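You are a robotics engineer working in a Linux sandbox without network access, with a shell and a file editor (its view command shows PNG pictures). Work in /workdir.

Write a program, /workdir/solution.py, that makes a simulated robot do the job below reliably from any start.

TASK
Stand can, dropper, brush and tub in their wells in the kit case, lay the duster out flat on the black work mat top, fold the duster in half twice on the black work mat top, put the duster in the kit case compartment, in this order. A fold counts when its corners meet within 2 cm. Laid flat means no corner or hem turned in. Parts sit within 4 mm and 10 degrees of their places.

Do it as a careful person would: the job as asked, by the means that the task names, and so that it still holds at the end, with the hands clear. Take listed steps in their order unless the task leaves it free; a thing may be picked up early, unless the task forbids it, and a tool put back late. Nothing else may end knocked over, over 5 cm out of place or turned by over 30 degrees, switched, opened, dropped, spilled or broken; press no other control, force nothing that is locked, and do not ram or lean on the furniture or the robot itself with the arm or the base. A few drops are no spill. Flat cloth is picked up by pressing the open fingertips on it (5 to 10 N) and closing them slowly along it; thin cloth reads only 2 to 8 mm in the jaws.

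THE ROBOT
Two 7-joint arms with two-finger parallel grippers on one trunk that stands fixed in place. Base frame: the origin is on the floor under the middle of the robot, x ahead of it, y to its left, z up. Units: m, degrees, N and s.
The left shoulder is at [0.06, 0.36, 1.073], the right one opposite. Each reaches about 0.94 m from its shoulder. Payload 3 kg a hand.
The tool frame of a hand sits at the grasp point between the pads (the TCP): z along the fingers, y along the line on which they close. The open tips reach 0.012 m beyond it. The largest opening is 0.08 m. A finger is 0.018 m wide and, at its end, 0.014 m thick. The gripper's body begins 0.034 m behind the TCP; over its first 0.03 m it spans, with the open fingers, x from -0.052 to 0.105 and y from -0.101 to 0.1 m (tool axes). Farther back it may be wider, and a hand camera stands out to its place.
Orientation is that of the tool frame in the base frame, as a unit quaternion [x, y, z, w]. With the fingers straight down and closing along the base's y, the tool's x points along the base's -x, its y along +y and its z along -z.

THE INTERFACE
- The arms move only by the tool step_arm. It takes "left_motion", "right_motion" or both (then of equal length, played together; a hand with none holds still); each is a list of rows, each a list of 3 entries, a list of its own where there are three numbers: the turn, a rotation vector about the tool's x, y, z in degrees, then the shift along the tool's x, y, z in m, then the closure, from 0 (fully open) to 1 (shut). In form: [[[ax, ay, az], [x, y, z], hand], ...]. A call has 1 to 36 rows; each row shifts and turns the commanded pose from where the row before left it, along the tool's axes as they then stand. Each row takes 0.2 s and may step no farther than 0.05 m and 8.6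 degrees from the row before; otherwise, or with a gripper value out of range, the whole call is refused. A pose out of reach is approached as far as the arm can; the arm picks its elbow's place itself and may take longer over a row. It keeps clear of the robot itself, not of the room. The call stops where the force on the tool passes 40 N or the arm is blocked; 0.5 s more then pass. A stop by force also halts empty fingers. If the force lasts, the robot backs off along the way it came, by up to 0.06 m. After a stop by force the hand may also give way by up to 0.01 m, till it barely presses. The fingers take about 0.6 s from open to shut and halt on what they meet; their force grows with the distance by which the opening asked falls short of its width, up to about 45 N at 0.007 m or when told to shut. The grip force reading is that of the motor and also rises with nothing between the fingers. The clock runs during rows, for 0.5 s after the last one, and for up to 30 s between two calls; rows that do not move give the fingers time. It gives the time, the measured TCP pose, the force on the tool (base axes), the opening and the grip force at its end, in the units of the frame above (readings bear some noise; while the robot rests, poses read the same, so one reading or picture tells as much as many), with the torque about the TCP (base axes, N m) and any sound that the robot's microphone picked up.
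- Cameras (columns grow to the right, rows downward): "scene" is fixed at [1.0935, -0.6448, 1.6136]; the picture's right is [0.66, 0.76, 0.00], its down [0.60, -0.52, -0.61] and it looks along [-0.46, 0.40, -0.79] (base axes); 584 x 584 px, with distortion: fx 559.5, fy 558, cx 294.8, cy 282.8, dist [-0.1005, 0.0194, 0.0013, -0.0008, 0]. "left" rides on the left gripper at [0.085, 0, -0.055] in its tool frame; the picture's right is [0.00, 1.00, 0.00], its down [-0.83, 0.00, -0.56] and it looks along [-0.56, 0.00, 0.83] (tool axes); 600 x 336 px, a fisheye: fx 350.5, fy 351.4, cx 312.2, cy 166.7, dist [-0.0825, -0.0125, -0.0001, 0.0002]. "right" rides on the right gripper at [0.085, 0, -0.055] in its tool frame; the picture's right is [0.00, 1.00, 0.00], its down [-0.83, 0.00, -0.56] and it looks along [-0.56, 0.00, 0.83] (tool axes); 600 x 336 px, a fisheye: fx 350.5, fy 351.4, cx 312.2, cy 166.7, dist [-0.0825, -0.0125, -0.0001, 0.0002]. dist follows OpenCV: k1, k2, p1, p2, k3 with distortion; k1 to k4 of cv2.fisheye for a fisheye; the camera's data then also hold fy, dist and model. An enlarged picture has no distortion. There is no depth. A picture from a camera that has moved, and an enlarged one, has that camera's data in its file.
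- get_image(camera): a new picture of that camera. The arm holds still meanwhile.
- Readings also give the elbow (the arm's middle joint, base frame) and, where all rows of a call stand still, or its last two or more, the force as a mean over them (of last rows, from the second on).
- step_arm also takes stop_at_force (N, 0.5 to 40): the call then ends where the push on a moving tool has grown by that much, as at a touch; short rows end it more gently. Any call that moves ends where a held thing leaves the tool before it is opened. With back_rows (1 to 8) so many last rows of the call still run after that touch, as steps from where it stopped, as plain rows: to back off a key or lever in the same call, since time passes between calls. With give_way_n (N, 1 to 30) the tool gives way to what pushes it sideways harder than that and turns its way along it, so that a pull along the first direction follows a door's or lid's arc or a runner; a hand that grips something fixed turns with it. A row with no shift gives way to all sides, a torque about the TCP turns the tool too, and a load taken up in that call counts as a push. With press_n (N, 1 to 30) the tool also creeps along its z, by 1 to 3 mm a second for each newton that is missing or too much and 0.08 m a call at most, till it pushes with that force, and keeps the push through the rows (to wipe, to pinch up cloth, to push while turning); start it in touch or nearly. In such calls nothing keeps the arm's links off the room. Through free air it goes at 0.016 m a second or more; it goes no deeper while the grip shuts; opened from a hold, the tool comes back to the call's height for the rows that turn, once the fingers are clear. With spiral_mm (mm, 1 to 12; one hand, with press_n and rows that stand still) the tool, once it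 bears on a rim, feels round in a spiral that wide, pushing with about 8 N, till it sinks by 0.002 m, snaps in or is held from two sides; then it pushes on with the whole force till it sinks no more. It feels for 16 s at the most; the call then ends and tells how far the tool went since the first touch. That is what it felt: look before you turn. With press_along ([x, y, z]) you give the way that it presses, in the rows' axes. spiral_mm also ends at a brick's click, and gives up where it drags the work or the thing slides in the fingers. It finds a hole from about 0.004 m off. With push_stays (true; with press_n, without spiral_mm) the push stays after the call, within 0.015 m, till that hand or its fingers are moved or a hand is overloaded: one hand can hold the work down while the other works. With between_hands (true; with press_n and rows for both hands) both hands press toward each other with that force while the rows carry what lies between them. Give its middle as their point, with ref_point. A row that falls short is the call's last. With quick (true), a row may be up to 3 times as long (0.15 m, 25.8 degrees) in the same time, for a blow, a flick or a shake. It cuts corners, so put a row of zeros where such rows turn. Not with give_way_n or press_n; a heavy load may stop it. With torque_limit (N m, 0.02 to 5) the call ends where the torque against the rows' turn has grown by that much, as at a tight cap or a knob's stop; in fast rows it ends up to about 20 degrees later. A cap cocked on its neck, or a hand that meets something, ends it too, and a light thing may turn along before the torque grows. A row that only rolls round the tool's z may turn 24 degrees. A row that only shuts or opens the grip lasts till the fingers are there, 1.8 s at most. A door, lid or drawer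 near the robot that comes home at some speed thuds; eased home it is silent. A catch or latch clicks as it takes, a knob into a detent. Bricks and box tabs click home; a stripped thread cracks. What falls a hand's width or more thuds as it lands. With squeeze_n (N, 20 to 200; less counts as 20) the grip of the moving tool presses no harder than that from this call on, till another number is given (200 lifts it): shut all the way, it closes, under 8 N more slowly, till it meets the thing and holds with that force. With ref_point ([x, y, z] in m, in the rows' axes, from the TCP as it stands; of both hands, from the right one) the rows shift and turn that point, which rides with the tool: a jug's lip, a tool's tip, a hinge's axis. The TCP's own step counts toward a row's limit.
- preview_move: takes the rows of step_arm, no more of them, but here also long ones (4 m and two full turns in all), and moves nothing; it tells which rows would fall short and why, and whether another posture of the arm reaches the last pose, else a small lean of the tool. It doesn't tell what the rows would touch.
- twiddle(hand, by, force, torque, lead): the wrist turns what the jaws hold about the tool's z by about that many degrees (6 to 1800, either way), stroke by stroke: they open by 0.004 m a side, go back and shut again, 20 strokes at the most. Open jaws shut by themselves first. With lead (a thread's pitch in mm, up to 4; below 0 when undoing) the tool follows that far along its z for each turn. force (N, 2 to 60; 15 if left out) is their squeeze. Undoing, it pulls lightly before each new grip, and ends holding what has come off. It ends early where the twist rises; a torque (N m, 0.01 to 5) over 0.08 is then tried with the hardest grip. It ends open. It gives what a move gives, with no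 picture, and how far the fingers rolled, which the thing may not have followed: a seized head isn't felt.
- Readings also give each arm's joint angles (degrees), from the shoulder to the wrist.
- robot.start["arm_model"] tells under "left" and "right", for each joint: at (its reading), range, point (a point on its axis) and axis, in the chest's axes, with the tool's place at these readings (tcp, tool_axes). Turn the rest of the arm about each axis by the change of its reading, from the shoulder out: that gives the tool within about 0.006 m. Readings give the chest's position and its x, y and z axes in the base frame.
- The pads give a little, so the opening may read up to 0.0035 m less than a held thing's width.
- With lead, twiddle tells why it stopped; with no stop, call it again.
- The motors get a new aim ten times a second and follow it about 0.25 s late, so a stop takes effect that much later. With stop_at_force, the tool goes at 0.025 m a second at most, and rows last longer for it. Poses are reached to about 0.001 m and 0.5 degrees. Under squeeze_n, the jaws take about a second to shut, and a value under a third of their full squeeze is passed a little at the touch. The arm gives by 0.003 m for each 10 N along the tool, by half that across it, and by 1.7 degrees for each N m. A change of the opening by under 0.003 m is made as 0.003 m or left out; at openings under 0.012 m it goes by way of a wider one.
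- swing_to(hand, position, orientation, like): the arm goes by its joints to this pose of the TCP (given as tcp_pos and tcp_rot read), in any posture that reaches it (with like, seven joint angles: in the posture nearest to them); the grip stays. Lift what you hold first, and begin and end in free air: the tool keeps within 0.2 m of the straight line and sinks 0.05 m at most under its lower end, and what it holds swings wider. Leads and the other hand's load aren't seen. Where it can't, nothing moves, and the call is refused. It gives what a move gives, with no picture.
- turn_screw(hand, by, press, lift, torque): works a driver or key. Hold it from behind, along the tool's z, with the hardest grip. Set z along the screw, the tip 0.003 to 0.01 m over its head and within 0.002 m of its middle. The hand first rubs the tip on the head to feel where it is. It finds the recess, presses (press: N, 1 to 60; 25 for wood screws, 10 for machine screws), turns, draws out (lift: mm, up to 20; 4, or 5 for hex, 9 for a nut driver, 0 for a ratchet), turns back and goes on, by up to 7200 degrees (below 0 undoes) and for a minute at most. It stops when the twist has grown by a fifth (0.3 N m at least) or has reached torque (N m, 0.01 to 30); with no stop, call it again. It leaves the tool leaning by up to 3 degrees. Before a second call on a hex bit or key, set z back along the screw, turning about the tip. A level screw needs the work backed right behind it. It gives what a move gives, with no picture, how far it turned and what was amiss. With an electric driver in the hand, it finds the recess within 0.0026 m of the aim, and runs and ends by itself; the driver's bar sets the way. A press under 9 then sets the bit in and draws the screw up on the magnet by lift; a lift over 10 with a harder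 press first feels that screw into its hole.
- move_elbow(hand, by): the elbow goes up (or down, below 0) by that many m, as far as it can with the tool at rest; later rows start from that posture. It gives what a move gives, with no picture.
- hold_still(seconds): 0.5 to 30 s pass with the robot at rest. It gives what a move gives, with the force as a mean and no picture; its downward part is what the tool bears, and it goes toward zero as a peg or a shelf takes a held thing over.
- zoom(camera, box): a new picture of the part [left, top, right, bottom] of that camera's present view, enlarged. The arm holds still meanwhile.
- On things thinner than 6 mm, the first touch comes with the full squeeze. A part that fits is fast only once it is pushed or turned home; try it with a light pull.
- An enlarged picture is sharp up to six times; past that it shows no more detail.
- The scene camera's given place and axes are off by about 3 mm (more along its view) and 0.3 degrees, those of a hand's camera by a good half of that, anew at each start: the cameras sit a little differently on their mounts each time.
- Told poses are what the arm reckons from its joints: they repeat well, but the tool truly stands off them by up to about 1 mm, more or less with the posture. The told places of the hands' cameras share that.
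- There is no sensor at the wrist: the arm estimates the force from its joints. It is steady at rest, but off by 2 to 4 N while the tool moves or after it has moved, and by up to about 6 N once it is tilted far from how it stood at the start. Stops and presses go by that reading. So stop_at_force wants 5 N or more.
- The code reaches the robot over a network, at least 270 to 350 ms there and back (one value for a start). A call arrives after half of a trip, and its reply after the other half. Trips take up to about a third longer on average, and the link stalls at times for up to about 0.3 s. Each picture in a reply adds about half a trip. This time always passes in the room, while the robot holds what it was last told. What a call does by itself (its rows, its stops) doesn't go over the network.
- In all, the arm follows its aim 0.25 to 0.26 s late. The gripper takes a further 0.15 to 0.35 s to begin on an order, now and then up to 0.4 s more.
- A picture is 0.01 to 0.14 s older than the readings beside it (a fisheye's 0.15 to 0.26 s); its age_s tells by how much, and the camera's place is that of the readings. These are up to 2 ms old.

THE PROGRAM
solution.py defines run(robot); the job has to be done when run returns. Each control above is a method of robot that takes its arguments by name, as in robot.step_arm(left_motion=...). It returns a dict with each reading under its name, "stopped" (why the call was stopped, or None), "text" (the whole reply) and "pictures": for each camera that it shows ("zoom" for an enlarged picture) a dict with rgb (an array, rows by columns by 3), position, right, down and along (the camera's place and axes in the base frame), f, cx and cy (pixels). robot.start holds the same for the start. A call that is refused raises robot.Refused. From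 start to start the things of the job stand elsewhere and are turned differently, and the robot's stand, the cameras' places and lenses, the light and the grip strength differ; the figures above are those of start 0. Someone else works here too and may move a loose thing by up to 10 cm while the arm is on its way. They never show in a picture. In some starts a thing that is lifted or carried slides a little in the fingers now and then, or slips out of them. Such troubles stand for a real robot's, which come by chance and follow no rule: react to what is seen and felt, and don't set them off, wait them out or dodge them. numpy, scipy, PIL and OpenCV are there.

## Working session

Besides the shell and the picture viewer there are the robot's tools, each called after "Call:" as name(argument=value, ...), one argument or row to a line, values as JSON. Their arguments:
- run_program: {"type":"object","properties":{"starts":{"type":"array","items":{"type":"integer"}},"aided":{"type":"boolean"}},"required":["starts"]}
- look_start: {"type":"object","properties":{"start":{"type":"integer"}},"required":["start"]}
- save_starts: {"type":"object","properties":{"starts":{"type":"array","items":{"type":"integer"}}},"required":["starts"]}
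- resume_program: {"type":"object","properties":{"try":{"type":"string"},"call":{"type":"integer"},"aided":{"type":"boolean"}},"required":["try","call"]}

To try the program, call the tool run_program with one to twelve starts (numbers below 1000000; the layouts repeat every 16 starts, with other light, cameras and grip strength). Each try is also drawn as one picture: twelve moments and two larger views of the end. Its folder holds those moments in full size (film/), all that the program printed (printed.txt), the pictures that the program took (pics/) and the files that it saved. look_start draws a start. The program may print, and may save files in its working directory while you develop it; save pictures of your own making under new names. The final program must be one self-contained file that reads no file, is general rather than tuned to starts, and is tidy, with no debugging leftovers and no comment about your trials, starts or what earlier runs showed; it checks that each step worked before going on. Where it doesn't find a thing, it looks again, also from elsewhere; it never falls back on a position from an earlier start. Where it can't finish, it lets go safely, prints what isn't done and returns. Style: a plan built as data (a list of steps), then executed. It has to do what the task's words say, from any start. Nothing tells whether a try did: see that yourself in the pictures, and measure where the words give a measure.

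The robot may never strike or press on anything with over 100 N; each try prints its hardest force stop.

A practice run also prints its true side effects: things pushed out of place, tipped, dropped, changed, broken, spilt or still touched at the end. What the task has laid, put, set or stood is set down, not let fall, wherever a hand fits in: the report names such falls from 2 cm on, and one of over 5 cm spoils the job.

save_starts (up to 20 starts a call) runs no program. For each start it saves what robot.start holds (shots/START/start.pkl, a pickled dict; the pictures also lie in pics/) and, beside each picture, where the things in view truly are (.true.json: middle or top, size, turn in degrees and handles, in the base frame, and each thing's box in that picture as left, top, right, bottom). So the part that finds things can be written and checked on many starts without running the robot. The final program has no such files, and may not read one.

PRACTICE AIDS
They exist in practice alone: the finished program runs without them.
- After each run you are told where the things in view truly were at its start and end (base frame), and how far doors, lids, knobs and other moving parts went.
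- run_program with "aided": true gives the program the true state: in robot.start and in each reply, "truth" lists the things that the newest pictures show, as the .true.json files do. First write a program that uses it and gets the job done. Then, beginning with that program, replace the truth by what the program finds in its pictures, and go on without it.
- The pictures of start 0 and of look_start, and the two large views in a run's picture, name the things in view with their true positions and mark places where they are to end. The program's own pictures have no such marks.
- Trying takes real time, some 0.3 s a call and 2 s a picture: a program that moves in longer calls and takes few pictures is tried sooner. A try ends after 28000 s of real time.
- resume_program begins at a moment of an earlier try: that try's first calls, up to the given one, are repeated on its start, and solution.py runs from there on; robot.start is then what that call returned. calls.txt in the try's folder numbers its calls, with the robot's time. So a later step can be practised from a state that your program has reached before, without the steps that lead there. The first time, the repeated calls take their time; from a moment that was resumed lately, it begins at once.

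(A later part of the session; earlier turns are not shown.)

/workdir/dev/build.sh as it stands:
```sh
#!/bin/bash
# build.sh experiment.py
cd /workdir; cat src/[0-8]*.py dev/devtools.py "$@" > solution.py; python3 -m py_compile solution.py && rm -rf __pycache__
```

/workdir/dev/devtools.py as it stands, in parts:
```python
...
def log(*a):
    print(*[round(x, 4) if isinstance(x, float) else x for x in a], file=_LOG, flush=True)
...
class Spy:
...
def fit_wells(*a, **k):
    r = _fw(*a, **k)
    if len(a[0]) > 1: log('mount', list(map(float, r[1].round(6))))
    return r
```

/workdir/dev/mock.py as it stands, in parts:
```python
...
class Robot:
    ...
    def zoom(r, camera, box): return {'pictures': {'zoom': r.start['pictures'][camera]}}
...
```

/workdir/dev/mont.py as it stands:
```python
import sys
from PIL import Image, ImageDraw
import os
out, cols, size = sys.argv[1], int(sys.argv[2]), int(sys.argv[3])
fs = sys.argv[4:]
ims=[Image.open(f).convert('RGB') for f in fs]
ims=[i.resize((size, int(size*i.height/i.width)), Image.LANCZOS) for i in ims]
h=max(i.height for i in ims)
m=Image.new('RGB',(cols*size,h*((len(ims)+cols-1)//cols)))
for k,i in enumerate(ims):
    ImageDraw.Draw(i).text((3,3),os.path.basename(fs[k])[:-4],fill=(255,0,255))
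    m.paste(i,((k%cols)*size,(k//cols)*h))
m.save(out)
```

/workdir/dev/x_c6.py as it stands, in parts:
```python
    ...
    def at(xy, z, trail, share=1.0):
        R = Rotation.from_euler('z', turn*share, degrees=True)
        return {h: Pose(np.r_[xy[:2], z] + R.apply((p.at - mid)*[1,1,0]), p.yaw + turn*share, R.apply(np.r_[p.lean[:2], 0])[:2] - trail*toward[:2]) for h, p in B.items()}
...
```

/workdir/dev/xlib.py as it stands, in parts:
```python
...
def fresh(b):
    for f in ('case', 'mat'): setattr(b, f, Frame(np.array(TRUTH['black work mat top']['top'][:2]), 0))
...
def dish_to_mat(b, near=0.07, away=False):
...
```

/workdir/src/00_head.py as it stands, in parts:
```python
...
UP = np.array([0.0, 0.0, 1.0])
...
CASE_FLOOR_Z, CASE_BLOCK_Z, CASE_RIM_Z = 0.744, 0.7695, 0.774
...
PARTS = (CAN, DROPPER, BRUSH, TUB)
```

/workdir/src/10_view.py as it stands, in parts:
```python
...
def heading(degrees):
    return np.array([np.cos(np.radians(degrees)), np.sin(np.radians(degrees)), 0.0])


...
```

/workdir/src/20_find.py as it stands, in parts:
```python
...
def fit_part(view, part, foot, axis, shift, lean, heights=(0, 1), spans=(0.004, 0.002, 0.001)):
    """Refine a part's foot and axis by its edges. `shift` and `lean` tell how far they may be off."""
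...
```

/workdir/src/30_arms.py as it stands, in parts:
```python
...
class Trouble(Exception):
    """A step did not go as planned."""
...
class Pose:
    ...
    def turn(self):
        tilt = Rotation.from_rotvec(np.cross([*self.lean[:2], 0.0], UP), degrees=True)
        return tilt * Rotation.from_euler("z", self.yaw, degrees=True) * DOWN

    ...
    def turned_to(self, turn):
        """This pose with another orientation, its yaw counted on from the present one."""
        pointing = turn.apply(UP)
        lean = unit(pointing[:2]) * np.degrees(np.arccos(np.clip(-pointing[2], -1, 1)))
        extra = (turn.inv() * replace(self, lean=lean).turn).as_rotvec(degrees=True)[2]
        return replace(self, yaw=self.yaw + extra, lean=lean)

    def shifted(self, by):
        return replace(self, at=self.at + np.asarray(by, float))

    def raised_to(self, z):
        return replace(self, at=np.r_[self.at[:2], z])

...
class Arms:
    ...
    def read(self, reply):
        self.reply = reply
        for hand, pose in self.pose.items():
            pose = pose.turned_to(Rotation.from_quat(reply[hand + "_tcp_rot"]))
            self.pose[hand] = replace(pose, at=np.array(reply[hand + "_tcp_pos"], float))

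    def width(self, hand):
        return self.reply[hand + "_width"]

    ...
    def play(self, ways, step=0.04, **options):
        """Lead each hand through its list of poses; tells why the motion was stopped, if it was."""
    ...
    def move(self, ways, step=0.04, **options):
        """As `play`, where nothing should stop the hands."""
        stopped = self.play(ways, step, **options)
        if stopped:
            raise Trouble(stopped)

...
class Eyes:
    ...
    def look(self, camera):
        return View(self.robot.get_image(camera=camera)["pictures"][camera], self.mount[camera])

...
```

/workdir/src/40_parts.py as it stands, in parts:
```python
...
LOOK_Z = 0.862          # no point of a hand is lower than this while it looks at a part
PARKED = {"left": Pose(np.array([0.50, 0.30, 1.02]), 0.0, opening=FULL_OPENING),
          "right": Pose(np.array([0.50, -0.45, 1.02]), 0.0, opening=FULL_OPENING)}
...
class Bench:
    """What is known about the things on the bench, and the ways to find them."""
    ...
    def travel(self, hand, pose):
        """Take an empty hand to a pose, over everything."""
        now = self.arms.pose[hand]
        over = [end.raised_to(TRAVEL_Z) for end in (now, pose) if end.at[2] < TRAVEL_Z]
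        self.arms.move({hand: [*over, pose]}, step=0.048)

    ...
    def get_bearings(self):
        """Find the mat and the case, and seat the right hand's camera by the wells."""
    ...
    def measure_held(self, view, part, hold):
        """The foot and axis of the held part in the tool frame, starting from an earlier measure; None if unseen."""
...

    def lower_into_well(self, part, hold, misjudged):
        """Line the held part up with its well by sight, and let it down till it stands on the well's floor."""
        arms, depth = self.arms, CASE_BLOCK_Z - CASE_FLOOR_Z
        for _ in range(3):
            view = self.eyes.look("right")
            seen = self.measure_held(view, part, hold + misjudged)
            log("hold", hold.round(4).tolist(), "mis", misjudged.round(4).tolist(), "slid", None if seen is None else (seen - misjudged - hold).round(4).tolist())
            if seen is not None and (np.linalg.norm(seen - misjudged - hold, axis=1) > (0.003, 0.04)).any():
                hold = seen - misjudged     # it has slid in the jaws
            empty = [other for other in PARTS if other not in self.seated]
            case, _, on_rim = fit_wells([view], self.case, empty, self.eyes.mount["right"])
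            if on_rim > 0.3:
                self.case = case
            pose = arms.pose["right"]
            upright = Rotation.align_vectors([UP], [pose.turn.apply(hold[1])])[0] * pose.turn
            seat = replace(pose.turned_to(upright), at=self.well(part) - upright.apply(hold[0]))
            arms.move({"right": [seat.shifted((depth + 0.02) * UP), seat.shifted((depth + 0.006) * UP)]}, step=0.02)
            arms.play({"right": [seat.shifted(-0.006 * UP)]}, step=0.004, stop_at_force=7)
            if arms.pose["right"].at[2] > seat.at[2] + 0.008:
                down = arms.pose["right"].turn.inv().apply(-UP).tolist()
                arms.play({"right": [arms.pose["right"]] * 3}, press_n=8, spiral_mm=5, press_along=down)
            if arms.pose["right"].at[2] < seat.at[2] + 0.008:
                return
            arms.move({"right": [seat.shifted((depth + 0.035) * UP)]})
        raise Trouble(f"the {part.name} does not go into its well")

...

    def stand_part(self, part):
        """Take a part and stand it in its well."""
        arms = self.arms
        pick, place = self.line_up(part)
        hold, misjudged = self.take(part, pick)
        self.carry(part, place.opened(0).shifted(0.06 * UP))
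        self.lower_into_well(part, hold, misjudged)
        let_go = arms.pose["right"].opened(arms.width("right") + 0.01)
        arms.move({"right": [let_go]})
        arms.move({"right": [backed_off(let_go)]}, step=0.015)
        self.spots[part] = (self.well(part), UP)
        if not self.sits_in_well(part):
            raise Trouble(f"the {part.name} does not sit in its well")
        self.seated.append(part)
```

View /workdir/start0/pics/000_scene.png

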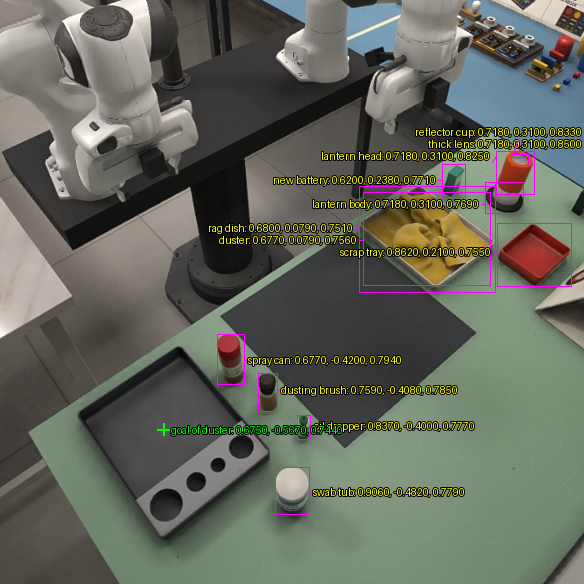

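```bash
cd /workdir; sed -n '/===== dropper/,/===== brush/p' runs/012_start13/log.txt | cut -c1-330; grep -h "^hold" runs/0{07,08,10,11,12}_*/log.txt | cut -c1-260 | head -70
```

```text
===== dropper
#28 preview_move r7
#29 t=49.2 real=75 r9   | r [0.5869, -0.3849, 0.8763] F[-0.5, 1.1, 0.1] w0.0324 g0.0
#30 get_image camera=right
    find_part dropper [ 0.6124 -0.3783  0.74  ]
    find_part brush [ 0.6739 -0.3553  0.74  ]
    find_part tub [ 0.7672 -0.351   0.74  ]
#31 zoom camera=right,box=[217, 17, 410, 211]
    fit_part dropper [ 0.6144 -0.3777  0.7391] [-0.3 -0.2] 0.97 err [ 0.2  0.2 -0.9] tilt 0
    fit_part dropper [ 0.6152 -0.3774  0.7383] [-0.4 -0.3] 0.96 err [ 0.9  0.4 -1.7] tilt 0
#32 t=51.5 real=80 r2   | r [0.5946, -0.3811, 0.8583] F[-1.0, 1.1, -0.3] w0.0324 g0.0
#33 t=54.9 real=84 r13,stop_at_force=7   | r [0.6151, -0.3771, 0.8011] F[-0.3, 1.1, 0.4] w0.0324 g0.1
#34 t=56.4 real=86 r1   | r [0.6146, -0.3778, 0.801] F[-1.1, 0.3, 0.6] w0.0194 g23.1
#35 get_image camera=right
    fit_part dropper [ 0.6138 -0.3785  0.739 ] [-0.6  0.1] 0.95 err [ 0.3 -0.4 -1. ] tilt 1
    fit_part dropper [ 0.6183 -0.3774  0.7354] [-2.9 -0.6] 0.69 err [ 3.4  0.2 -4.7] tilt 1
    fit_part dropper [ 0.6162 -0.378   0.7263] [-1.8  0.3] 0.76 err [  2.    0.2 -13.7] tilt 1
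    fit_part dropper [ 0.614  -0.3777  0.7442] [ 0.2 -0.7] 0.75 err [ 1.1 -0.2  4.2] tilt 1
#36 t=61.4 real=94 r18   | r [0.8006, -0.4897, 0.8674] F[-1.4, 0.6, 1.3] w0.0194 g22.8
#37 get_image camera=right
    fit_part dropper [ 0.7999 -0.4919  0.8051] [-0.5 -0.8] 0.94 err [-0.5 -1.4  0.1] tilt 0
    fit_part dropper [ 0.7999 -0.4916  0.8048] [-0.6 -0.5] 0.94 err [-0.4 -1.  -0.2] tilt 0
    fit_part dropper [ 0.8004 -0.4906  0.7934] [-1.1 -2.4] 0.74 err [ -0.4  -1.1 -11.6] tilt 0
    fit_part dropper [ 0.7996 -0.4852  0.8105] [ 0.7 -5.4] 0.71 err [0.1 2.3 5.4] tilt 0
hold [[0.0214, 0.0004, 0.0589], [-0.3437, -0.0062, -0.9391]] mis [[0.0012, -0.0007, -0.0012], [0.0023, 0.0072, -0.0009]] slid [[0.0009, 0.0006, 0.0], [0.0115, 0.0074, -0.0041]]
    fit_wells [ 0.7987 -0.5178] -0.53 0.48
#38 t=63.2 real=98 r2   | r [0.7986, -0.4913, 0.8381] F[-1.0, 0.7, 1.5] w0.0194 g23.3
#39 t=64.9 real=101 r10,stop_at_force=7 STOP row 5 (right hand): touch  | r [0.7991, -0.4918, 0.8308] F[0.7, 0.6, -0.1] w0.0194 g22.9
#40 t=82.3 real=131 r3,press_n=8,spiral_mm=5,press_along=[0.33734322753974144, 0.0030046700414192717, 0.9413769270547332]   | r [0.801, -0.4867, 0.8266] F[-4.0, 0.5, 9.2] w0.0198 g23.5
    extra {'the right tool went since the first touch': [0.0017, 0.0049, -0.0039]}
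#41 t=83.5 real=134 r2   | r [0.7991, -0.4912, 0.8624] F[-1.3, 0.1, -1.8] w0.0198 g22.8
#42 get_image camera=right
    fit_part dropper [ 0.7967 -0.4927  0.8035] [ 2.5 -1.1] 0.65 err [-0.7 -0.4 -2.6] tilt 6
    fit_part dropper [ 0.7982 -0.4869  0.7947] [ 0.1 -7.1] 0.59 err [ -0.7   1.6 -11.6] tilt 6
    fit_part dropper [ 0.7984 -0.4947  0.7916] [-0.7  0.5] 0.56 err [ -1.1  -1.4 -14.4] tilt 6
    fit_part dropper [ 0.7961 -0.4965  0.8064] [3.4 2.3] 0.96 err [-0.7 -2.   0.3] tilt 6
hold [[0.0214, 0.0004, 0.0589], [-0.3437, -0.0062, -0.9391]] mis [[0.0012, -0.0007, -0.0012], [0.0023, 0.0072, -0.0009]] slid [[0.0018, 0.0029, -0.007], [-0.0463, -0.0628, 0.0202]]
    fit_wells [ 0.8027 -0.5203] -0.69 0.51
#43 t=85.3 real=138 r2   | r [0.8035, -0.4929, 0.8339] F[-1.9, 1.1, -0.5] w0.0198 g23.2
#44 t=86.9 real=140 r10,stop_at_force=7 STOP row 4 (right hand): touch  | r [0.8033, -0.4928, 0.8265] F[0.0, -0.6, 1.2] w0.0198 g22.6
#45 t=97.8 real=161 r3,press_n=8,spiral_mm=5,press_along=[0.38685692745032796, 0.07784413774208807, 0.9188481963321703] STOP row 3 (right hand): it sank and bears again, or is held from two sides; the commanded pose is now the measured one  | r [0.8007, -0.4979, 0.8082] F[-1.6, -0.5, -0.4] w0.0194 g23.1
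    extra {'the right tool went since the first touch': [-0.0024, -0.0055, -0.0181]}
#46 t=99.0 real=163 r1   | r [0.8008, -0.4976, 0.8083] F[-1.5, 0.4, -0.2] w0.0295 g0.0
#47 t=101.0 real=165 r6   | r [0.7907, -0.5271, 0.8794] F[-1.2, 0.5, -0.7] w0.0295 g0.0
#48 zoom camera=right,box=[219, 44, 403, 229]
    fit_part dropper [ 0.8053 -0.4919  0.7443] [-1.7 -1.3] 0.55 err [ 2.2 10.2  0.3] tilt 0
===== brush
hold [[0.0004, -0.0, 0.0944], [-0.0032, 0.0, -1.0]] mis [[0.0013, -0.0007, -0.0008], [-0.0045, 0.0127, 0.0001]] slid [[0.0008, 0.0012, 0.0001], [-0.0196, -0.0061, 0.0003]]
hold [[0.0012, 0.0012, 0.0946], [-0.0227, -0.0061, -0.9997]] mis [[0.0013, -0.0007, -0.0008], [-0.0045, 0.0127, 0.0001]] slid [[-0.0002, -0.0003, -0.0008], [0.0028, 0.0002, -0.0001]]
hold [[0.0009, 0.0009, 0.0938], [-0.0199, -0.0059, -0.9998]] mis [[0.0013, -0.0007, -0.0008], [-0.0045, 0.0127, 0.0001]] slid [[0.0003, -0.0001, 0.001], [-0.0044, -0.0006, 0.0001]]
hold [[0.0012, 0.0008, 0.0947], [-0.0243, -0.0065, -0.9997]] mis [[0.0013, -0.0007, -0.0008], [-0.0045, 0.0127, 0.0001]] slid [[0.0002, 0.0002, 0.0002], [0.0023, 0.0021, -0.0]]
hold [[0.0488, -0.0, 0.082], [-0.5114, 0.0, -0.8593]] mis [[0.0002, -0.0004, -0.0009], [-0.0009, 0.0026, 0.0005]] slid [[0.0001, -0.0001, -0.0005], [-0.0018, -0.0019, 0.0011]]
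hold [[0.0229, -0.0, 0.0615], [-0.3482, -0.0, -0.9374]] mis [[-0.0001, -0.0001, -0.0021], [-0.0074, 0.0029, 0.0028]] slid [[0.0004, 0.0008, -0.0005], [0.0065, 0.007, -0.0024]]
hold [[0.0009, -0.0, 0.0795], [-0.0016, -0.0, -1.0]] mis [[-0.0031, 0.0008, 0.0053], [0.066, -0.0176, 0.0022]] slid [[0.0014, -0.0001, -0.0015], [0.008, 0.0058, 0.0005]]
hold [[-0.0004, 0.0, 0.0659], [0.0014, -0.0, -0.9999]] mis [[0.0001, 0.001, 0.0017], [-0.0143, -0.0235, 0.0004]] slid [[0.0007, -0.0008, -0.0005], [-0.0055, 0.0329, -0.0001]]
hold [[0.0582, 0.0, 0.0726], [-0.6218, -0.0, -0.7831]] mis [[-0.0001, 0.0, -0.0012], [-0.0015, 0.0005, 0.0012]] slid [[0.0009, -0.0, -0.0015], [-0.0074, -0.0029, 0.006]]
hold [[0.0231, -0.0, 0.0612], [-0.3483, -0.0, -0.9374]] mis [[0.001, 0.0004, -0.0026], [-0.0184, -0.0076, 0.0071]] slid [[-0.0003, 0.0007, 0.0019], [0.0217, 0.0084, -0.0083]]
hold [[-0.0011, 0.0, 0.0792], [0.0059, -0.0, -1.0]] mis [[-0.0026, 0.0004, 0.0049], [0.0656, -0.0023, 0.0025]] slid [[0.0036, 0.0002, -0.0065], [-0.0648, 0.0018, -0.0025]]
hold [[0.0024, 0.0002, 0.0728], [-0.0589, 0.0018, -1.0025]] mis [[-0.0026, 0.0004, 0.0049], [0.0656, -0.0023, 0.0025]] slid [[-0.0032, 0.0003, 0.0035], [0.0779, -0.0007, 0.0036]]
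hold [[0.0, -0.0, 0.0659], [-0.0043, 0.0, -0.9999]] mis [[-0.0006, -0.0001, 0.0016], [-0.0067, 0.0048, 0.0001]] slid [[0.0003, 0.0006, 0.0], [-0.0017, 0.0001, 0.0]]
hold [[0.0329, -0.0, 0.0879], [-0.3496, 0.0, -0.9369]] mis [[0.0001, -0.0004, -0.001], [-0.0026, 0.0012, 0.001]] slid [[0.0002, 0.0001, -0.0008], [0.0011, 0.0011, -0.0004]]
hold [[0.0226, 0.0, 0.0606], [-0.3521, 0.0, -0.936]] mis [[-0.0007, -0.001, -0.0015], [0.0079, 0.0103, -0.0029]] slid [[0.0004, 0.0007, -0.0004], [0.0134, 0.0006, -0.0048]]
hold [[-0.0008, 0.0, 0.0778], [0.0107, -0.0, -0.9959]] mis [[-0.0009, 0.0058, 0.0005], [-0.0066, -0.0744, 0.0027]] slid [[0.002, 0.0009, -0.0012], [-0.0041, -0.0137, 0.0011]]
hold [[0.0013, 0.0009, 0.0766], [0.0066, -0.0137, -0.9948]] mis [[-0.0009, 0.0058, 0.0005], [-0.0066, -0.0744, 0.0027]] slid [[0.0003, 0.0004, -0.0001], [-0.0018, -0.0023, 0.0002]]
hold [[0.0015, 0.0013, 0.0765], [0.0048, -0.016, -0.9946]] mis [[-0.0009, 0.0058, 0.0005], [-0.0066, -0.0744, 0.0027]] slid [[0.0003, -0.0, -0.0028], [0.0006, -0.0012, 0.0001]]
hold [[0.0018, 0.0013, 0.0737], [0.0054, -0.0171, -0.9945]] mis [[-0.0009, 0.0058, 0.0005], [-0.0066, -0.0744, 0.0027]] slid [[0.0001, 0.0003, 0.0026], [-0.0035, -0.0056, 0.0005]]
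hold [[0.0476, 0.0, 0.0818], [-0.4968, -0.0, -0.8679]] mis [[0.0003, 0.0007, -0.0008], [0.0006, -0.0066, -0.0003]] slid [[0.0005, -0.0004, -0.0006], [0.0008, 0.0012, -0.0005]]
hold [[0.0229, -0.0, 0.0603], [-0.3464, 0.0, -0.9381]] mis [[0.0013, 0.0001, -0.004], [-0.047, -0.0026, 0.0187]] slid [[-0.0014, 0.0005, 0.0042], [0.0229, 0.0041, -0.0095]]
hold [[-0.0007, 0.0, 0.0793], [0.0069, -0.0, -1.0]] mis [[-0.0, -0.0002, 0.0008], [-0.0144, 0.0031, 0.0]] slid [[-0.0001, 0.0003, -0.0005], [0.0041, -0.002, -0.0]]
hold [[0.0005, -0.0, 0.0658], [0.0056, -0.0, -1.0]] mis [[0.0008, 0.0001, -0.0011], [0.0004, 0.0009, 0.0]] slid [[0.0001, -0.0001, -0.0004], [0.0032, 0.0091, 0.0001]]
hold [[0.0167, -0.0, 0.0925], [-0.1708, 0.0, -0.9853]] mis [[0.0007, 0.0002, -0.0005], [-0.0046, 0.0036, 0.0008]] slid [[0.0002, -0.0005, -0.0], [-0.0024, 0.0067, 0.0005]]
hold [[0.0395, -0.0, 0.0489], [-0.6191, 0.0, -0.7853]] mis [[-0.0007, -0.0006, -0.0025], [0.0035, 0.0229, -0.0024]] slid [[0.001, 0.0006, -0.0001], [0.0041, -0.0007, -0.0032]]
hold [[-0.0005, 0.0, 0.0784], [-0.001, -0.0, -1.0]] mis [[0.0001, -0.0005, -0.0003], [-0.0039, 0.0134, 0.0001]] slid [[0.0002, 0.0002, 0.0008], [-0.0038, 0.0016, 0.0]]
hold [[0.0003, -0.0, 0.0662], [-0.0072, 0.0, -1.0]] mis [[-0.0, 0.0011, 0.0005], [0.0012, -0.008, 0.0]] slid [[0.0015, -0.0005, -0.002], [0.0084, 0.0163, -0.0]]
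hold [[0.0018, -0.0005, 0.0642], [0.0012, 0.0163, -1.0]] mis [[-0.0, 0.0011, 0.0005], [0.0012, -0.008, 0.0]] slid [[0.0003, -0.0005, -0.0004], [0.0014, 0.0006, 0.0]]
hold [[0.002, -0.001, 0.0639], [0.0026, 0.0169, -1.0]] mis [[-0.0, 0.0011, 0.0005], [0.0012, -0.008, 0.0]] slid [[-0.0007, 0.0002, 0.0001], [0.0004, 0.0012, 0.0]]
hold [[0.0014, -0.0008, 0.064], [0.0031, 0.0181, -0.9999]] mis [[-0.0, 0.0011, 0.0005], [0.0012, -0.008, 0.0]] slid [[0.0002, -0.0003, -0.0018], [0.0014, 0.0028, 0.0]]
hold [[0.0313, -0.0001, 0.0885], [-0.3322, 0.0011, -0.9432]] mis [[0.0002, -0.0007, -0.0004], [-0.0015, -0.0004, 0.0005]] slid [[0.0003, 0.0007, -0.0008], [0.001, 0.0016, -0.0003]]
hold [[0.0214, 0.0004, 0.0589], [-0.3437, -0.0062, -0.9391]] mis [[0.0012, -0.0007, -0.0012], [0.0023, 0.0072, -0.0009]] slid [[0.0009, 0.0006, 0.0], [0.0115, 0.0074, -0.0041]]
hold [[0.0214, 0.0004, 0.0589], [-0.3437, -0.0062, -0.9391]] mis [[0.0012, -0.0007, -0.0012], [0.0023, 0.0072, -0.0009]] slid [[0.0018, 0.0029, -0.007], [-0.0463, -0.0628, 0.0202]]
hold [[0.0001, 0.0002, 0.0789], [0.0051, -0.0025, -1.0]] mis [[-0.001, 0.0005, 0.0005], [-0.0027, -0.01, 0.0001]] slid [[0.0008, 0.0001, -0.0004], [0.0089, -0.0012, 0.0001]]
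hold [[0.0001, 0.0002, 0.0789], [0.0051, -0.0025, -1.0]] mis [[-0.001, 0.0005, 0.0005], [-0.0027, -0.01, 0.0001]] slid [[-0.0045, -0.0015, -0.0039], [0.0712, 0.0208, 0.0027]]
hold [[-0.0044, -0.0013, 0.075], [0.0763, 0.0182, -0.9973]] mis [[-0.001, 0.0005, 0.0005], [-0.0027, -0.01, 0.0001]] slid [[-0.0015, -0.001, -0.0059], [0.025, 0.0077, 0.0023]]
hold [[0.0325, 0.0002, 0.0885], [-0.3434, -0.0017, -0.9392]] mis [[0.0006, -0.0002, -0.0007], [-0.0056, 0.0025, 0.0021]] slid [[-0.0003, 0.0002, -0.0018], [0.0027, -0.0001, -0.001]]
hold [[0.0227, -0.0, 0.0615], [-0.3409, 0.0001, -0.9401]] mis [[-0.001, -0.0005, -0.0012], [0.0112, 0.0088, -0.0039]] slid [[0.0008, 0.0006, -0.0005], [0.003, 0.0051, -0.001]]
hold [[-0.0017, 0.0061, 0.0791], [0.0181, -0.0775, -0.9968]] mis [[0.0004, -0.0, 0.0005], [-0.0132, 0.0, -0.0002]] slid [[-0.0003, 0.0002, 0.0006], [-0.0024, -0.0004, 0.0]]
hold [[-0.0002, -0.0007, 0.0659], [-0.001, 0.0103, -0.9999]] mis [[0.0004, -0.0002, -0.0008], [0.0042, 0.0006, 0.0]] slid [[0.0002, 0.0011, -0.0004], [0.0027, -0.0046, -0.0]]
hold [[0.017, -0.0007, 0.0926], [-0.1788, 0.0071, -0.9839]] mis [[0.0009, 0.0005, -0.0015], [-0.0021, 0.0033, 0.0004]] slid [[0.0004, -0.0006, -0.0005], [-0.0048, 0.0095, 0.001]]
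hold [[0.0418, 0.0, 0.0501], [-0.637, -0.0006, -0.7709]] mis [[-0.0001, -0.0016, -0.0035], [-0.0029, 0.0433, 0.0036]] slid [[0.0, 0.0001, -0.0005], [0.0093, 0.0001, -0.0076]]
hold [[0.0002, -0.0001, 0.0791], [-0.0039, 0.0015, -1.0]] mis [[0.0005, -0.0006, -0.0014], [-0.0004, 0.0161, 0.0002]] slid [[0.0002, 0.0005, 0.0008], [-0.0067, -0.0024, 0.0]]
hold [[-0.0004, 0.0009, 0.0666], [0.0062, -0.0137, -0.9999]] mis [[-0.0002, 0.0006, 0.0014], [-0.0186, 0.0085, -0.0]] slid [[0.0016, 0.0004, -0.0021], [0.0114, 0.0071, -0.0001]]grep: runs/007_*/log.txt: No such file or directory
```

```bash
cd /workdir; python3 - <<'E'
import re
p='src/40_parts.py'; s=open(p).read()
old=s[s.index('    def lower_into_well('):s.index('    def stand_part(')]
new='''    def refit_case(self, view):
        """Follow a small shift of the case by the rims of its empty wells; tells whether they were found."""
        empty, fits = [part for part in PARTS if part not in self.seated], []
        for shift in [np.zeros(3)] + [0.009 * heading(a) for a in range(0, 360, 60)]:
            fits.append(fit_wells([view], replace(self.case, origin=self.case.origin + shift[:2]), empty,
                                  self.eyes.mount["right"]))
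            if fits[-1][2] > 0.4:
                break
        case, _, on_rim = max(fits, key=lambda fit: fit[2])
        if on_rim > 0.3:
            self.case = case
        return on_rim > 0.3

    def tap_into_well(self, seat):
        """Let the held part down to its seat; where it meets the rim, try again a little to the side."""
        arms, depth = self.arms, CASE_BLOCK_Z - CASE_FLOOR_Z
        for offset in TAPS:
            aim = seat.shifted(offset)
            over = aim.shifted((depth + 0.006) * UP)
            arms.move({"right": [arms.pose["right"].raised_to(max(over.at[2], arms.pose["right"].at[2])), over]}, step=0.02)
            if not arms.play({"right": [aim.shifted((depth - 0.009) * UP)]}, step=0.002, stop_at_force=7):
                arms.play({"right": [aim.shifted(-0.006 * UP)]}, step=0.003, stop_at_force=7)
            if arms.width("right") < 0.005:
                raise Trouble("the part has slipped from the jaws")
            if arms.pose["right"].at[2] < seat.at[2] + 0.009:
                return True
        return False

    def lower_into_well(self, part, hold, misjudged):
        """Line the held part up with its well by sight, and let it down till it stands on the well's floor."""
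        arms, depth = self.arms, CASE_BLOCK_Z - CASE_FLOOR_Z
        for _ in range(3):
            view = self.eyes.look("right")
            seen = self.measure_held(view, part, hold + misjudged)
            if seen is not None and (np.linalg.norm(seen - misjudged - hold, axis=1) > (0.003, 0.04)).any():
                hold = seen - misjudged     # it has slid in the jaws
            self.refit_case(view)
            pose = arms.pose["right"]
            upright = Rotation.align_vectors([UP], [pose.turn.apply(hold[1])])[0] * pose.turn
            seat = replace(pose.turned_to(upright), at=self.well(part) - upright.apply(hold[0]))
            arms.move({"right": [seat.shifted((depth + 0.02) * UP)]}, step=0.02)
            if self.tap_into_well(seat):
                return
            arms.move({"right": [seat.shifted((depth + 0.035) * UP)]})
        raise Trouble(f"the {part.name} does not go into its well")

    def sits_in_well(self, part):
        well = self.well(part)
        view = self.eyes.zoom("right", well + UP * (0.013 + part.height / 2), 0.6 * part.height)
        foot, axis, quality = fit_part(view, part, well, UP, (0.002, 0.002, 0.004), 0.05, (0.029, 1))
        off = foot + axis * part.height / 2 - well - UP * part.height / 2
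        return quality > 0.45 and np.linalg.norm(off[:2]) < 0.004 and off[2] < 0.008 and axis[2] > np.cos(np.radians(8))

'''
s=s.replace(old,new)
s=s.replace('''PARKED = {''','''TAPS = [radius * heading(a) for radius, step in ((0, 360), (0.0015, 60), (0.003, 40)) for a in range(0, 360, step)]
PARKED = {''',1)
open(p,'w').write(s)
E
cat > dev/x_parts.py <<'E'
def run(robot):
    b = Bench(Spy(robot))
    try:
        b.get_bearings()
        for p in PARTS:
            log('=====', p.name)
            b.stand_part(p)
        print('parts ok')
        b.travel('right', b.arms.pose['right'].raised_to(0.95))
        b.eyes.look('scene'); fresh(b)
        log('===== cloth'); dish_to_mat(b, away=True)
    except Exception as e:
        log(traceback.format_exc()); print('FAIL', repr(e))
E
bash dev/build.sh dev/xlib.py dev/x_parts.py; nproc; free -g | head -2
```

```text
2
               total        used        free      shared  buff/cache   available
Mem:               3           0           3           0           0           3
```

Call:
run_program(
  starts=[4,8,13,17],
  aided=true,
)

```text
start 4: the program ran to its end; ended at 164 s after 93 calls; force stops 0; side effects: none; picture: runs/020_start4/film.png
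truly, at the start (base frame, m): spray can middle [0.896, -0.428, 0.794], turned 105.0 degrees; oil dropper middle [0.709, -0.367, 0.777], turned 77.0 degrees; dusting brush middle [0.78, -0.343, 0.785], turned 126.0 degrees; swab tub middle [0.847, -0.353, 0.779], turned 93.0 degrees; duster middle [0.672, 0.145, 0.756], its own corners [[0.592, 0.24, 0.746], [0.564, 0.058, 0.745], [0.774, 0.051, 0.745], [0.784, 0.231, 0.745]], 54% lying open; black work mat top top [0.73, -0.145, 0.742], turned -90.0 degrees; kit case compartment top [0.675, -0.517, 0.744], turned -90.0 degrees; kit case middle [0.71, -0.517, 0.757], turned -90.0 degrees; rag dish middle [0.674, 0.145, 0.751], turned -92.0 degrees; new battery middle [0.62, 0.288, 0.771], turned -82.0 degrees; thick lens middle [0.718, 0.36, 0.85], turned -90.0 degrees; reflector cup middle [0.718, 0.36, 0.833], turned -90.0 degrees; lantern head middle [0.718, 0.36, 0.825], turned -90.0 degrees; light puck middle [0.718, 0.36, 0.826], turned -90.0 degrees
truly, at the end (base frame, m): spray can middle [0.799, -0.445, 0.798], turned 106.0 degrees; oil dropper middle [0.799, -0.49, 0.781], turned 150.0 degrees; dusting brush middle [0.799, -0.531, 0.789], turned -173.0 degrees; swab tub middle [0.799, -0.584, 0.783], turned 123.0 degrees; duster middle [0.757, -0.149, 0.744], its own corners [[0.805, -0.019, 0.752], [0.808, -0.283, 0.745], [0.631, -0.276, 0.743], [0.644, -0.011, 0.743]], 83% lying open; black work mat top top [0.73, -0.145, 0.742], turned -90.0 degrees; kit case compartment top [0.675, -0.517, 0.744], turned -90.0 degrees; new battery middle [0.62, 0.288, 0.771], turned -82.0 degrees; thick lens middle [0.718, 0.36, 0.85], turned -90.0 degrees; rag dish middle [0.674, 0.145, 0.751], turned -92.0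 degrees; reflector cup middle [0.718, 0.36, 0.833], turned -90.0 degrees; lantern head middle [0.718, 0.36, 0.825], turned -90.0 degrees; light puck middle [0.718, 0.36, 0.826], turned -90.0 degrees; lantern body middle [0.718, 0.36, 0.769], turned -90.0 degrees; scrap tray middle [0.862, 0.26, 0.755], turned -90.0 degrees
parts ok

start 8: the program ran to its end; ended at 184 s after 103 calls; force stops 0; side effects: none; picture: runs/020_start8/film.png
truly, at the start (base frame, m): spray can middle [0.843, -0.365, 0.794], turned -91.0 degrees; oil dropper middle [0.934, -0.328, 0.777], turned 92.0 degrees; dusting brush middle [0.694, -0.348, 0.785], turned 26.0 degrees; swab tub middle [0.785, -0.347, 0.779], turned -89.0 degrees; duster middle [0.676, 0.14, 0.756], its own corners [[0.595, 0.234, 0.746], [0.568, 0.053, 0.745], [0.778, 0.045, 0.745], [0.787, 0.226, 0.745]], 54% lying open; black work mat top top [0.73, -0.145, 0.742], turned -90.0 degrees; kit case compartment top [0.675, -0.517, 0.744], turned -90.0 degrees; rag dish middle [0.678, 0.139, 0.751], turned -92.0 degrees; new battery middle [0.62, 0.288, 0.771], turned -82.0 degrees; thick lens middle [0.718, 0.36, 0.85], turned -90.0 degrees; lantern head middle [0.718, 0.36, 0.825], turned -90.0 degrees; lantern body middle [0.718, 0.36, 0.769], turned -90.0 degrees
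truly, at the end (base frame, m): spray can middle [0.797, -0.442, 0.798], turned -96.0 degrees; oil dropper middle [0.798, -0.488, 0.781], turned 142.0 degrees; dusting brush middle [0.798, -0.528, 0.789], turned 56.0 degrees; swab tub middle [0.799, -0.581, 0.783], turned -79.0 degrees; duster middle [0.759, -0.15, 0.744], its own corners [[0.809, -0.02, 0.749], [0.798, -0.286, 0.745], [0.629, -0.271, 0.743], [0.653, -0.006, 0.743]], 81% lying open; black work mat top top [0.73, -0.145, 0.742], turned -90.0 degrees; kit case compartment top [0.674, -0.515, 0.744], turned -90.0 degrees; new battery middle [0.62, 0.288, 0.771], turned -82.0 degrees; thick lens middle [0.718, 0.36, 0.85], turned -90.0 degrees; reflector cup middle [0.718, 0.36, 0.833], turned -90.0 degrees; rag dish middle [0.678, 0.14, 0.751], turned -92.0 degrees; lantern head middle [0.718, 0.36, 0.825], turned -90.0 degrees; lantern body middle [0.718, 0.36, 0.769], turned -90.0 degrees; scrap tray middle [0.862, 0.26, 0.755], turned -90.0 degrees
parts ok

start 13: the program ran to its end; ended at 219 s after 143 calls; force stops 0; side effects: ck oil is still touched; picture: runs/020_start13/film.png
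truly, at the start (base frame, m): spray can middle [0.882, -0.387, 0.794], turned -176.0 degrees; oil dropper middle [0.614, -0.378, 0.777], turned 47.0 degrees; dusting brush middle [0.673, -0.355, 0.785], turned -101.0 degrees; swab tub middle [0.764, -0.35, 0.779], turned -75.0 degrees; duster middle [0.667, 0.151, 0.756], its own corners [[0.585, 0.244, 0.746], [0.561, 0.062, 0.745], [0.771, 0.059, 0.745], [0.777, 0.24, 0.745]], 54% lying open; black work mat top top [0.73, -0.145, 0.742], turned -90.0 degrees; kit case compartment top [0.675, -0.517, 0.744], turned -90.0 degrees; rag dish middle [0.67, 0.151, 0.751], turned -91.0 degrees; new battery middle [0.62, 0.288, 0.771], turned -82.0 degrees; thick lens middle [0.718, 0.36, 0.85], turned -90.0 degrees; reflector cup middle [0.718, 0.36, 0.833], turned -90.0 degrees; lantern head middle [0.718, 0.36, 0.825], turned -90.0 degrees; kit case middle [0.71, -0.517, 0.757], turned -90.0 degrees; lantern body middle [0.718, 0.36, 0.769], turned -90.0 degrees; scrap tray middle [0.862, 0.26, 0.755], turned -90.0 degrees
truly, at the end (base frame, m): spray can middle [0.799, -0.445, 0.798], turned -176.0 degrees; oil dropper middle [0.801, -0.483, 0.842], turned 117.0 degrees; dusting brush middle [0.673, -0.355, 0.785], turned -101.0 degrees; swab tub middle [0.764, -0.35, 0.779], turned -75.0 degrees; duster middle [0.667, 0.151, 0.756], its own corners [[0.585, 0.244, 0.746], [0.561, 0.062, 0.745], [0.771, 0.059, 0.745], [0.777, 0.24, 0.745]], 54% lying open; black work mat top top [0.73, -0.145, 0.742], turned -90.0 degrees; kit case compartment top [0.675, -0.517, 0.744], turned -90.0 degrees; kit case middle [0.71, -0.518, 0.757], turned -90.0 degrees; new battery middle [0.62, 0.288, 0.771], turned -82.0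 degrees; thick lens middle [0.718, 0.36, 0.85], turned -90.0 degrees; reflector cup middle [0.718, 0.36, 0.833], turned -90.0 degrees; lantern head middle [0.718, 0.36, 0.825], turned -90.0 degrees; lantern body middle [0.718, 0.36, 0.769], turned -90.0 degrees; rag dish middle [0.67, 0.151, 0.751], turned -91.0 degrees
FAIL Trouble('the dropper does not go into its well')

start 17: the program ran to its end; ended at 171 s after 94 calls; force stops 0; side effects: ck duster is still touched; picture: runs/020_start17/film.png
truly, at the start (base frame, m): spray can middle [0.773, -0.356, 0.794], turned -177.0 degrees; oil dropper middle [0.687, -0.364, 0.777], turned 154.0 degrees; dusting brush middle [0.614, -0.33, 0.786], turned 77.0 degrees; swab tub middle [0.942, -0.356, 0.779], turned -161.0 degrees; duster middle [0.738, 0.13, 0.756], its own corners [[0.653, 0.221, 0.746], [0.634, 0.039, 0.745], [0.844, 0.04, 0.745], [0.845, 0.221, 0.745]], 54% lying open; black work mat top top [0.78, -0.145, 0.742], turned -90.0 degrees; kit case compartment top [0.725, -0.517, 0.744], turned -90.0 degrees; rag dish middle [0.74, 0.13, 0.751], turned -90.0 degrees; new battery middle [0.67, 0.288, 0.771], turned -82.0 degrees; kit case middle [0.76, -0.517, 0.757], turned -90.0 degrees; sponge middle [0.25, -0.67, 0.776]; thick lens middle [0.768, 0.36, 0.85], turned -90.0 degrees; reflector cup middle [0.768, 0.36, 0.833], turned -90.0 degrees; lantern head middle [0.768, 0.36, 0.825], turned -90.0 degrees
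truly, at the end (base frame, m): spray can middle [0.849, -0.444, 0.798], turned -177.0 degrees; oil dropper middle [0.849, -0.488, 0.781], turned -146.0 degrees; dusting brush middle [0.85, -0.529, 0.789], turned 108.0 degrees; swab tub middle [0.851, -0.582, 0.783], turned -121.0 degrees; duster middle [0.798, -0.146, 0.759], its own corners [[0.842, -0.017, 0.786], [0.851, -0.279, 0.763], [0.68, -0.272, 0.743], [0.694, -0.006, 0.743]], 70% lying open; black work mat top top [0.78, -0.145, 0.742], turned -90.0 degrees; rag dish middle [0.74, 0.13, 0.751], turned -90.0 degrees; kit case middle [0.76, -0.516, 0.757], turned -90.0 degrees; scrap tray middle [0.912, 0.26, 0.755], turned -90.0 degrees; new battery middle [0.67, 0.288, 0.771], turned -82.0 degrees; lantern head middle [0.768, 0.36, 0.825], turned -90.0 degrees; reflector cup middle [0.768, 0.36, 0.833], turned -90.0 degrees; thick lens middle [0.768, 0.36, 0.85], turned -90.0 degrees; lantern body middle [0.768, 0.36, 0.769], turned -90.0 degrees
parts ok
FAIL Trouble('the left arm fell short')
```

```bash
cd /workdir; sed -n '/===== dropper/,$p' runs/020_start13/log.txt | cut -c1-200 | sed -n '5,45p'; tail -12 runs/020_start17/log.txt | cut -c1-260; grep -c touch runs/020_start*/log.txt
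```

```text
    find_part dropper [ 0.6157 -0.3777  0.74  ]
    find_part brush [ 0.6785 -0.3539  0.74  ]
    find_part tub [ 0.7699 -0.3512  0.74  ]
#33 zoom camera=right,box=[217, 17, 409, 209]
    fit_part dropper [ 0.6149 -0.3775  0.7414] [0.7 0. ] 0.91 err [1.3 0.5 1.4] tilt 0
    fit_part dropper [ 0.6136 -0.3778  0.742 ] [1.5 0.2] 0.96 err [0.6 0.4 2. ] tilt 0
#34 t=52.4 real=78 r2   | r [0.5959, -0.3813, 0.8593] F[-2.1, 0.6, 2.8] w0.0324 g0.0
#35 t=55.6 real=81 r12,stop_at_force=7   | r [0.6154, -0.3773, 0.8058] F[-2.4, -0.6, 0.6] w0.0324 g0.2
#36 t=57.1 real=83 r1   | r [0.6156, -0.3781, 0.8057] F[-0.8, 0.3, 2.4] w0.0126 g23.0
#37 get_image camera=right
    fit_part dropper [ 0.6138 -0.3777  0.7447] [ 1.2 -0.8] 0.95 err [-0.4 -0.3  4.7] tilt 1
    fit_part dropper [ 0.6194 -0.3763  0.7329] [-4.7 -1.8] 0.7 err [ 1.3  0.5 -7.2] tilt 1
    fit_part dropper [ 0.619  -0.3764  0.7299] [-4.  -1.3] 0.64 err [  1.4   0.7 -10.2] tilt 1
    fit_part dropper [ 0.6134 -0.3778  0.7452] [ 0.7 -0.8] 0.95 err [-1.1 -0.4  5.2] tilt 1
#38 t=62.1 real=92 r18   | r [0.7975, -0.4904, 0.8656] F[-0.2, 0.9, 2.1] w0.0122 g22.9
#39 get_image camera=right
    fit_part dropper [ 0.7954 -0.4987  0.8064] [1.9 6.3] 0.77 err [-0.4 -3.6 11.2] tilt 1
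    fit_part dropper [ 0.7969 -0.4928  0.8011] [-0.1 -0.2] 0.95 err [-0.2 -1.9  6.1] tilt 1
    fit_part dropper [ 0.7962 -0.4958  0.7975] [0.7 3.5] 0.75 err [-0.3 -2.5  2.4] tilt 1
    fit_part dropper [ 0.7966 -0.4933  0.8125] [0.6 1.1] 0.76 err [-0.1 -1.5 17.5] tilt 1
    fit_wells [ 0.7997 -0.5161] -0.04 0.49
#40 t=63.7 real=95 r1   | r [0.8008, -0.4871, 0.8567] F[-2.2, 1.5, -1.1] w0.0122 g22.9
#41 t=64.9 real=97 r2   | r [0.8014, -0.4879, 0.8432] F[-0.5, 1.7, -0.3] w0.0122 g23.8
#42 t=66.4 real=99 r8,stop_at_force=7 STOP row 4 (right hand): touch  | r [0.8018, -0.4883, 0.8419] F[-1.3, 0.8, 0.7] w0.0122 g23.0
#43 t=67.7 real=100 r2   | r [0.8014, -0.4867, 0.8421] F[-1.5, -0.7, 0.5] w0.0122 g23.2
#44 t=69.2 real=103 r8,stop_at_force=7 STOP row 4 (right hand): touch  | r [0.8025, -0.4875, 0.8421] F[-1.4, -0.1, 2.3] w0.0122 g22.9
#45 t=70.5 real=105 r2   | r [0.8014, -0.4856, 0.842] F[0.1, -0.2, 1.4] w0.0122 g23.1
#46 t=72.2 real=107 r8,stop_at_force=7 STOP row 4 (right hand): touch  | r [0.8021, -0.4859, 0.8422] F[-0.4, -1.7, 0.8] w0.0122 g23.4
#47 t=73.5 real=109 r2   | r [0.7994, -0.4859, 0.8423] F[0.1, 0.0, -1.1] w0.0122 g23.0
#48 t=75.2 real=112 r8,stop_at_force=7 STOP row 5 (right hand): touch  | r [0.7997, -0.4864, 0.8419] F[-1.6, 0.6, 0.9] w0.0122 g23.2
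#49 t=76.4 real=113 r2   | r [0.7988, -0.4868, 0.8427] F[-1.6, 0.4, -1.3] w0.0122 g23.4
#50 t=78.1 real=116 r8,stop_at_force=7 STOP row 4 (right hand): touch  | r [0.7993, -0.4876, 0.8417] F[-1.1, 1.4, 0.1] w0.0122 g22.6
#51 t=79.3 real=117 r2   | r [0.7999, -0.4886, 0.8425] F[-2.9, -0.6, 0.6] w0.0122 g22.7
#52 t=81.4 real=120 r8,stop_at_force=7 STOP row 6 (right hand): touch  | r [0.8004, -0.4888, 0.8414] F[-0.1, 1.0, 0.6] w0.0122 g23.3
#53 t=82.6 real=122 r2   | r [0.8011, -0.4881, 0.8422] F[-1.0, 0.3, -0.8] w0.0122 g23.1
#54 t=84.3 real=124 r8,stop_at_force=7 STOP row 4 (right hand): touch  | r [0.8012, -0.4888, 0.8416] F[-1.5, -0.6, 1.4] w0.0122 g23.3
#55 t=85.5 real=126 r2   | r [0.8043, -0.487, 0.8426] F[-2.2, -0.7, -1.7] w0.0122 g23.0
#56 t=87.0 real=129 r8,stop_at_force=7 STOP row 4 (right hand): touch  | r [0.8045, -0.4872, 0.8422] F[-0.9, 0.1, -0.9] w0.0122 g22.7
#57 t=88.2 real=130 r2   | r [0.8033, -0.4854, 0.8421] F[0.6, -0.8, -0.2] w0.0122 g23.0
#58 t=89.8 real=132 r8,stop_at_force=7 STOP row 4 (right hand): touch  | r [0.8034, -0.4854, 0.8421] F[-0.5, 0.0, -0.1] w0.0122 g23.1
#59 t=91.0 real=134 r2   | r [0.8013, -0.4846, 0.8421] F[0.4, 0.6, -1.1] w0.0122 g23.4
    log('===== cloth'); dish_to_mat(b, away=True)
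                        ~~~~~~~~~~~^^^^^^^^^^^^^^
  File "solution.py", line 949, in dish_to_mat
    go([pair(0.02,0.995,0), pair(0.11,0.91,10), pair(0.19,0.845,25), pair(0.25,0.795,30)], step=0.025)
    ~~^^^^^^^^^^^^^^^^^^^^^^^^^^^^^^^^^^^^^^^^^^^^^^^^^^^^^^^^^^^^^^^^^^^^^^^^^^^^^^^^^^^^^^^^^^^^^^^^
  File "solution.py", line 944, in go
    def go(pairs, **kw): return arms.move({'left': [p[0] for p in pairs], 'right': [p[1] for p in pairs]}, **kw)
                                ~~~~~~~~~^^^^^^^^^^^^^^^^^^^^^^^^^^^^^^^^^^^^^^^^^^^^^^^^^^^^^^^^^^^^^^^^^^^^^^^
  File "solution.py", line 501, in move
    raise Trouble(stopped)
<run_path>.Trouble: the left arm fell short

runs/020_start13/log.txt:49
runs/020_start17/log.txt:4
runs/020_start4/log.txt:4
runs/020_start8/log.txt:9
```

```bash
cd /workdir; ls runs/020_start13/pics | grep png | tr '\n' ' '; grep -n "get_image\|zoom" runs/020_start13/log.txt | cut -c1-60 | tr '\n' ';'; grep -A3 "mount" runs/020_start13/log.txt | head -2 | cut -c1-200; sed -n '/===== dropper/,$p' runs/020_start13/log.txt | grep "fit_" | tail -10
```

```text
000_left.png 000_right.png 000_scene.png 004_zoom.png 006_zoom.png 009_zoom.png 011_zoom.png 014_zoom.png 015_zoom.png 019_right.png 020_zoom.png 025_right.png 027_right.png 036_zoom.png 040_right.png 041_zoom.png 046_right.png 049_right.png 092_right.png 134_right.png 5:#3 zoom camera=right,box=[151, 0, 476, 324];8:#5 zoom camera=right,box=[184, 0, 443, 258];10:#7 zoom camera=right,box=[144, 0, 480, 336];12:#9 zoom camera=right,box=[165, 0, 462, 297];17:#11 zoom camera=right,box=[68, 0, 376, 307];22:#12 zoom camera=right,box=[248, 0, 555, 307];26:#15 get_image camera=right;31:#16 zoom camera=right,box=[153, 0, 469, 315];37:#20 get_image camera=right;43:#22 get_image camera=right;55:#29 zoom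 camera=right,box=[163, 0, 466, 302];60:#32 get_image camera=right;64:#33 zoom camera=right,box=[217, 17, 409, 209];70:#37 get_image camera=right;76:#39 get_image camera=right;116:#74 get_image camera=right;156:#109 get_image camera=right;mount [0.015281, 0.001112, 0.000615, 0.000444, 0.004857, -0.003157]
===== can
    fit_part dropper [ 0.7954 -0.49    0.8067] [ 3.  -1.2] 0.78 err [-1.6 -6.8  5.6] tilt 11
    fit_part dropper [ 0.7955 -0.4883  0.8036] [ 2.6 -2.5] 0.82 err [-1.8 -6.   2.6] tilt 11
    fit_part dropper [ 0.7965 -0.4905  0.7961] [0.1 0.2] 0.68 err [-2.4 -6.4 -4.9] tilt 11
    fit_part dropper [ 0.7957 -0.4897  0.8138] [ 3.2 -0.7] 0.7 err [-1.2 -6.2 12.8] tilt 11
    fit_wells [ 0.7996 -0.5163] -0.12 0.41
    fit_part dropper [ 0.7991 -0.4859  0.8062] [ 2.2 -1.3] 0.79 err [-1.5 -4.7  2.1] tilt 10
    fit_part dropper [ 0.8004 -0.4791  0.7998] [ 0.5 -8.5] 0.75 err [-1.3 -2.5 -4.6] tilt 10
    fit_part dropper [ 0.798  -0.4862  0.7967] [ 2.9 -1.4] 0.67 err [-2.1 -5.1 -7.4] tilt 10
    fit_part dropper [ 0.7993 -0.487   0.8093] [ 1.8 -0.8] 0.8 err [-1.5 -5.5  5.3] tilt 10
    fit_wells [ 0.7995 -0.5164] -0.35 0.41
```

```bash
cd /workdir; python3 dev/mont.py /tmp/a.png 2 600 runs/020_start13/pics/{041_zoom,046_right,049_right,092_right}.png
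```

```text
(no output)
```

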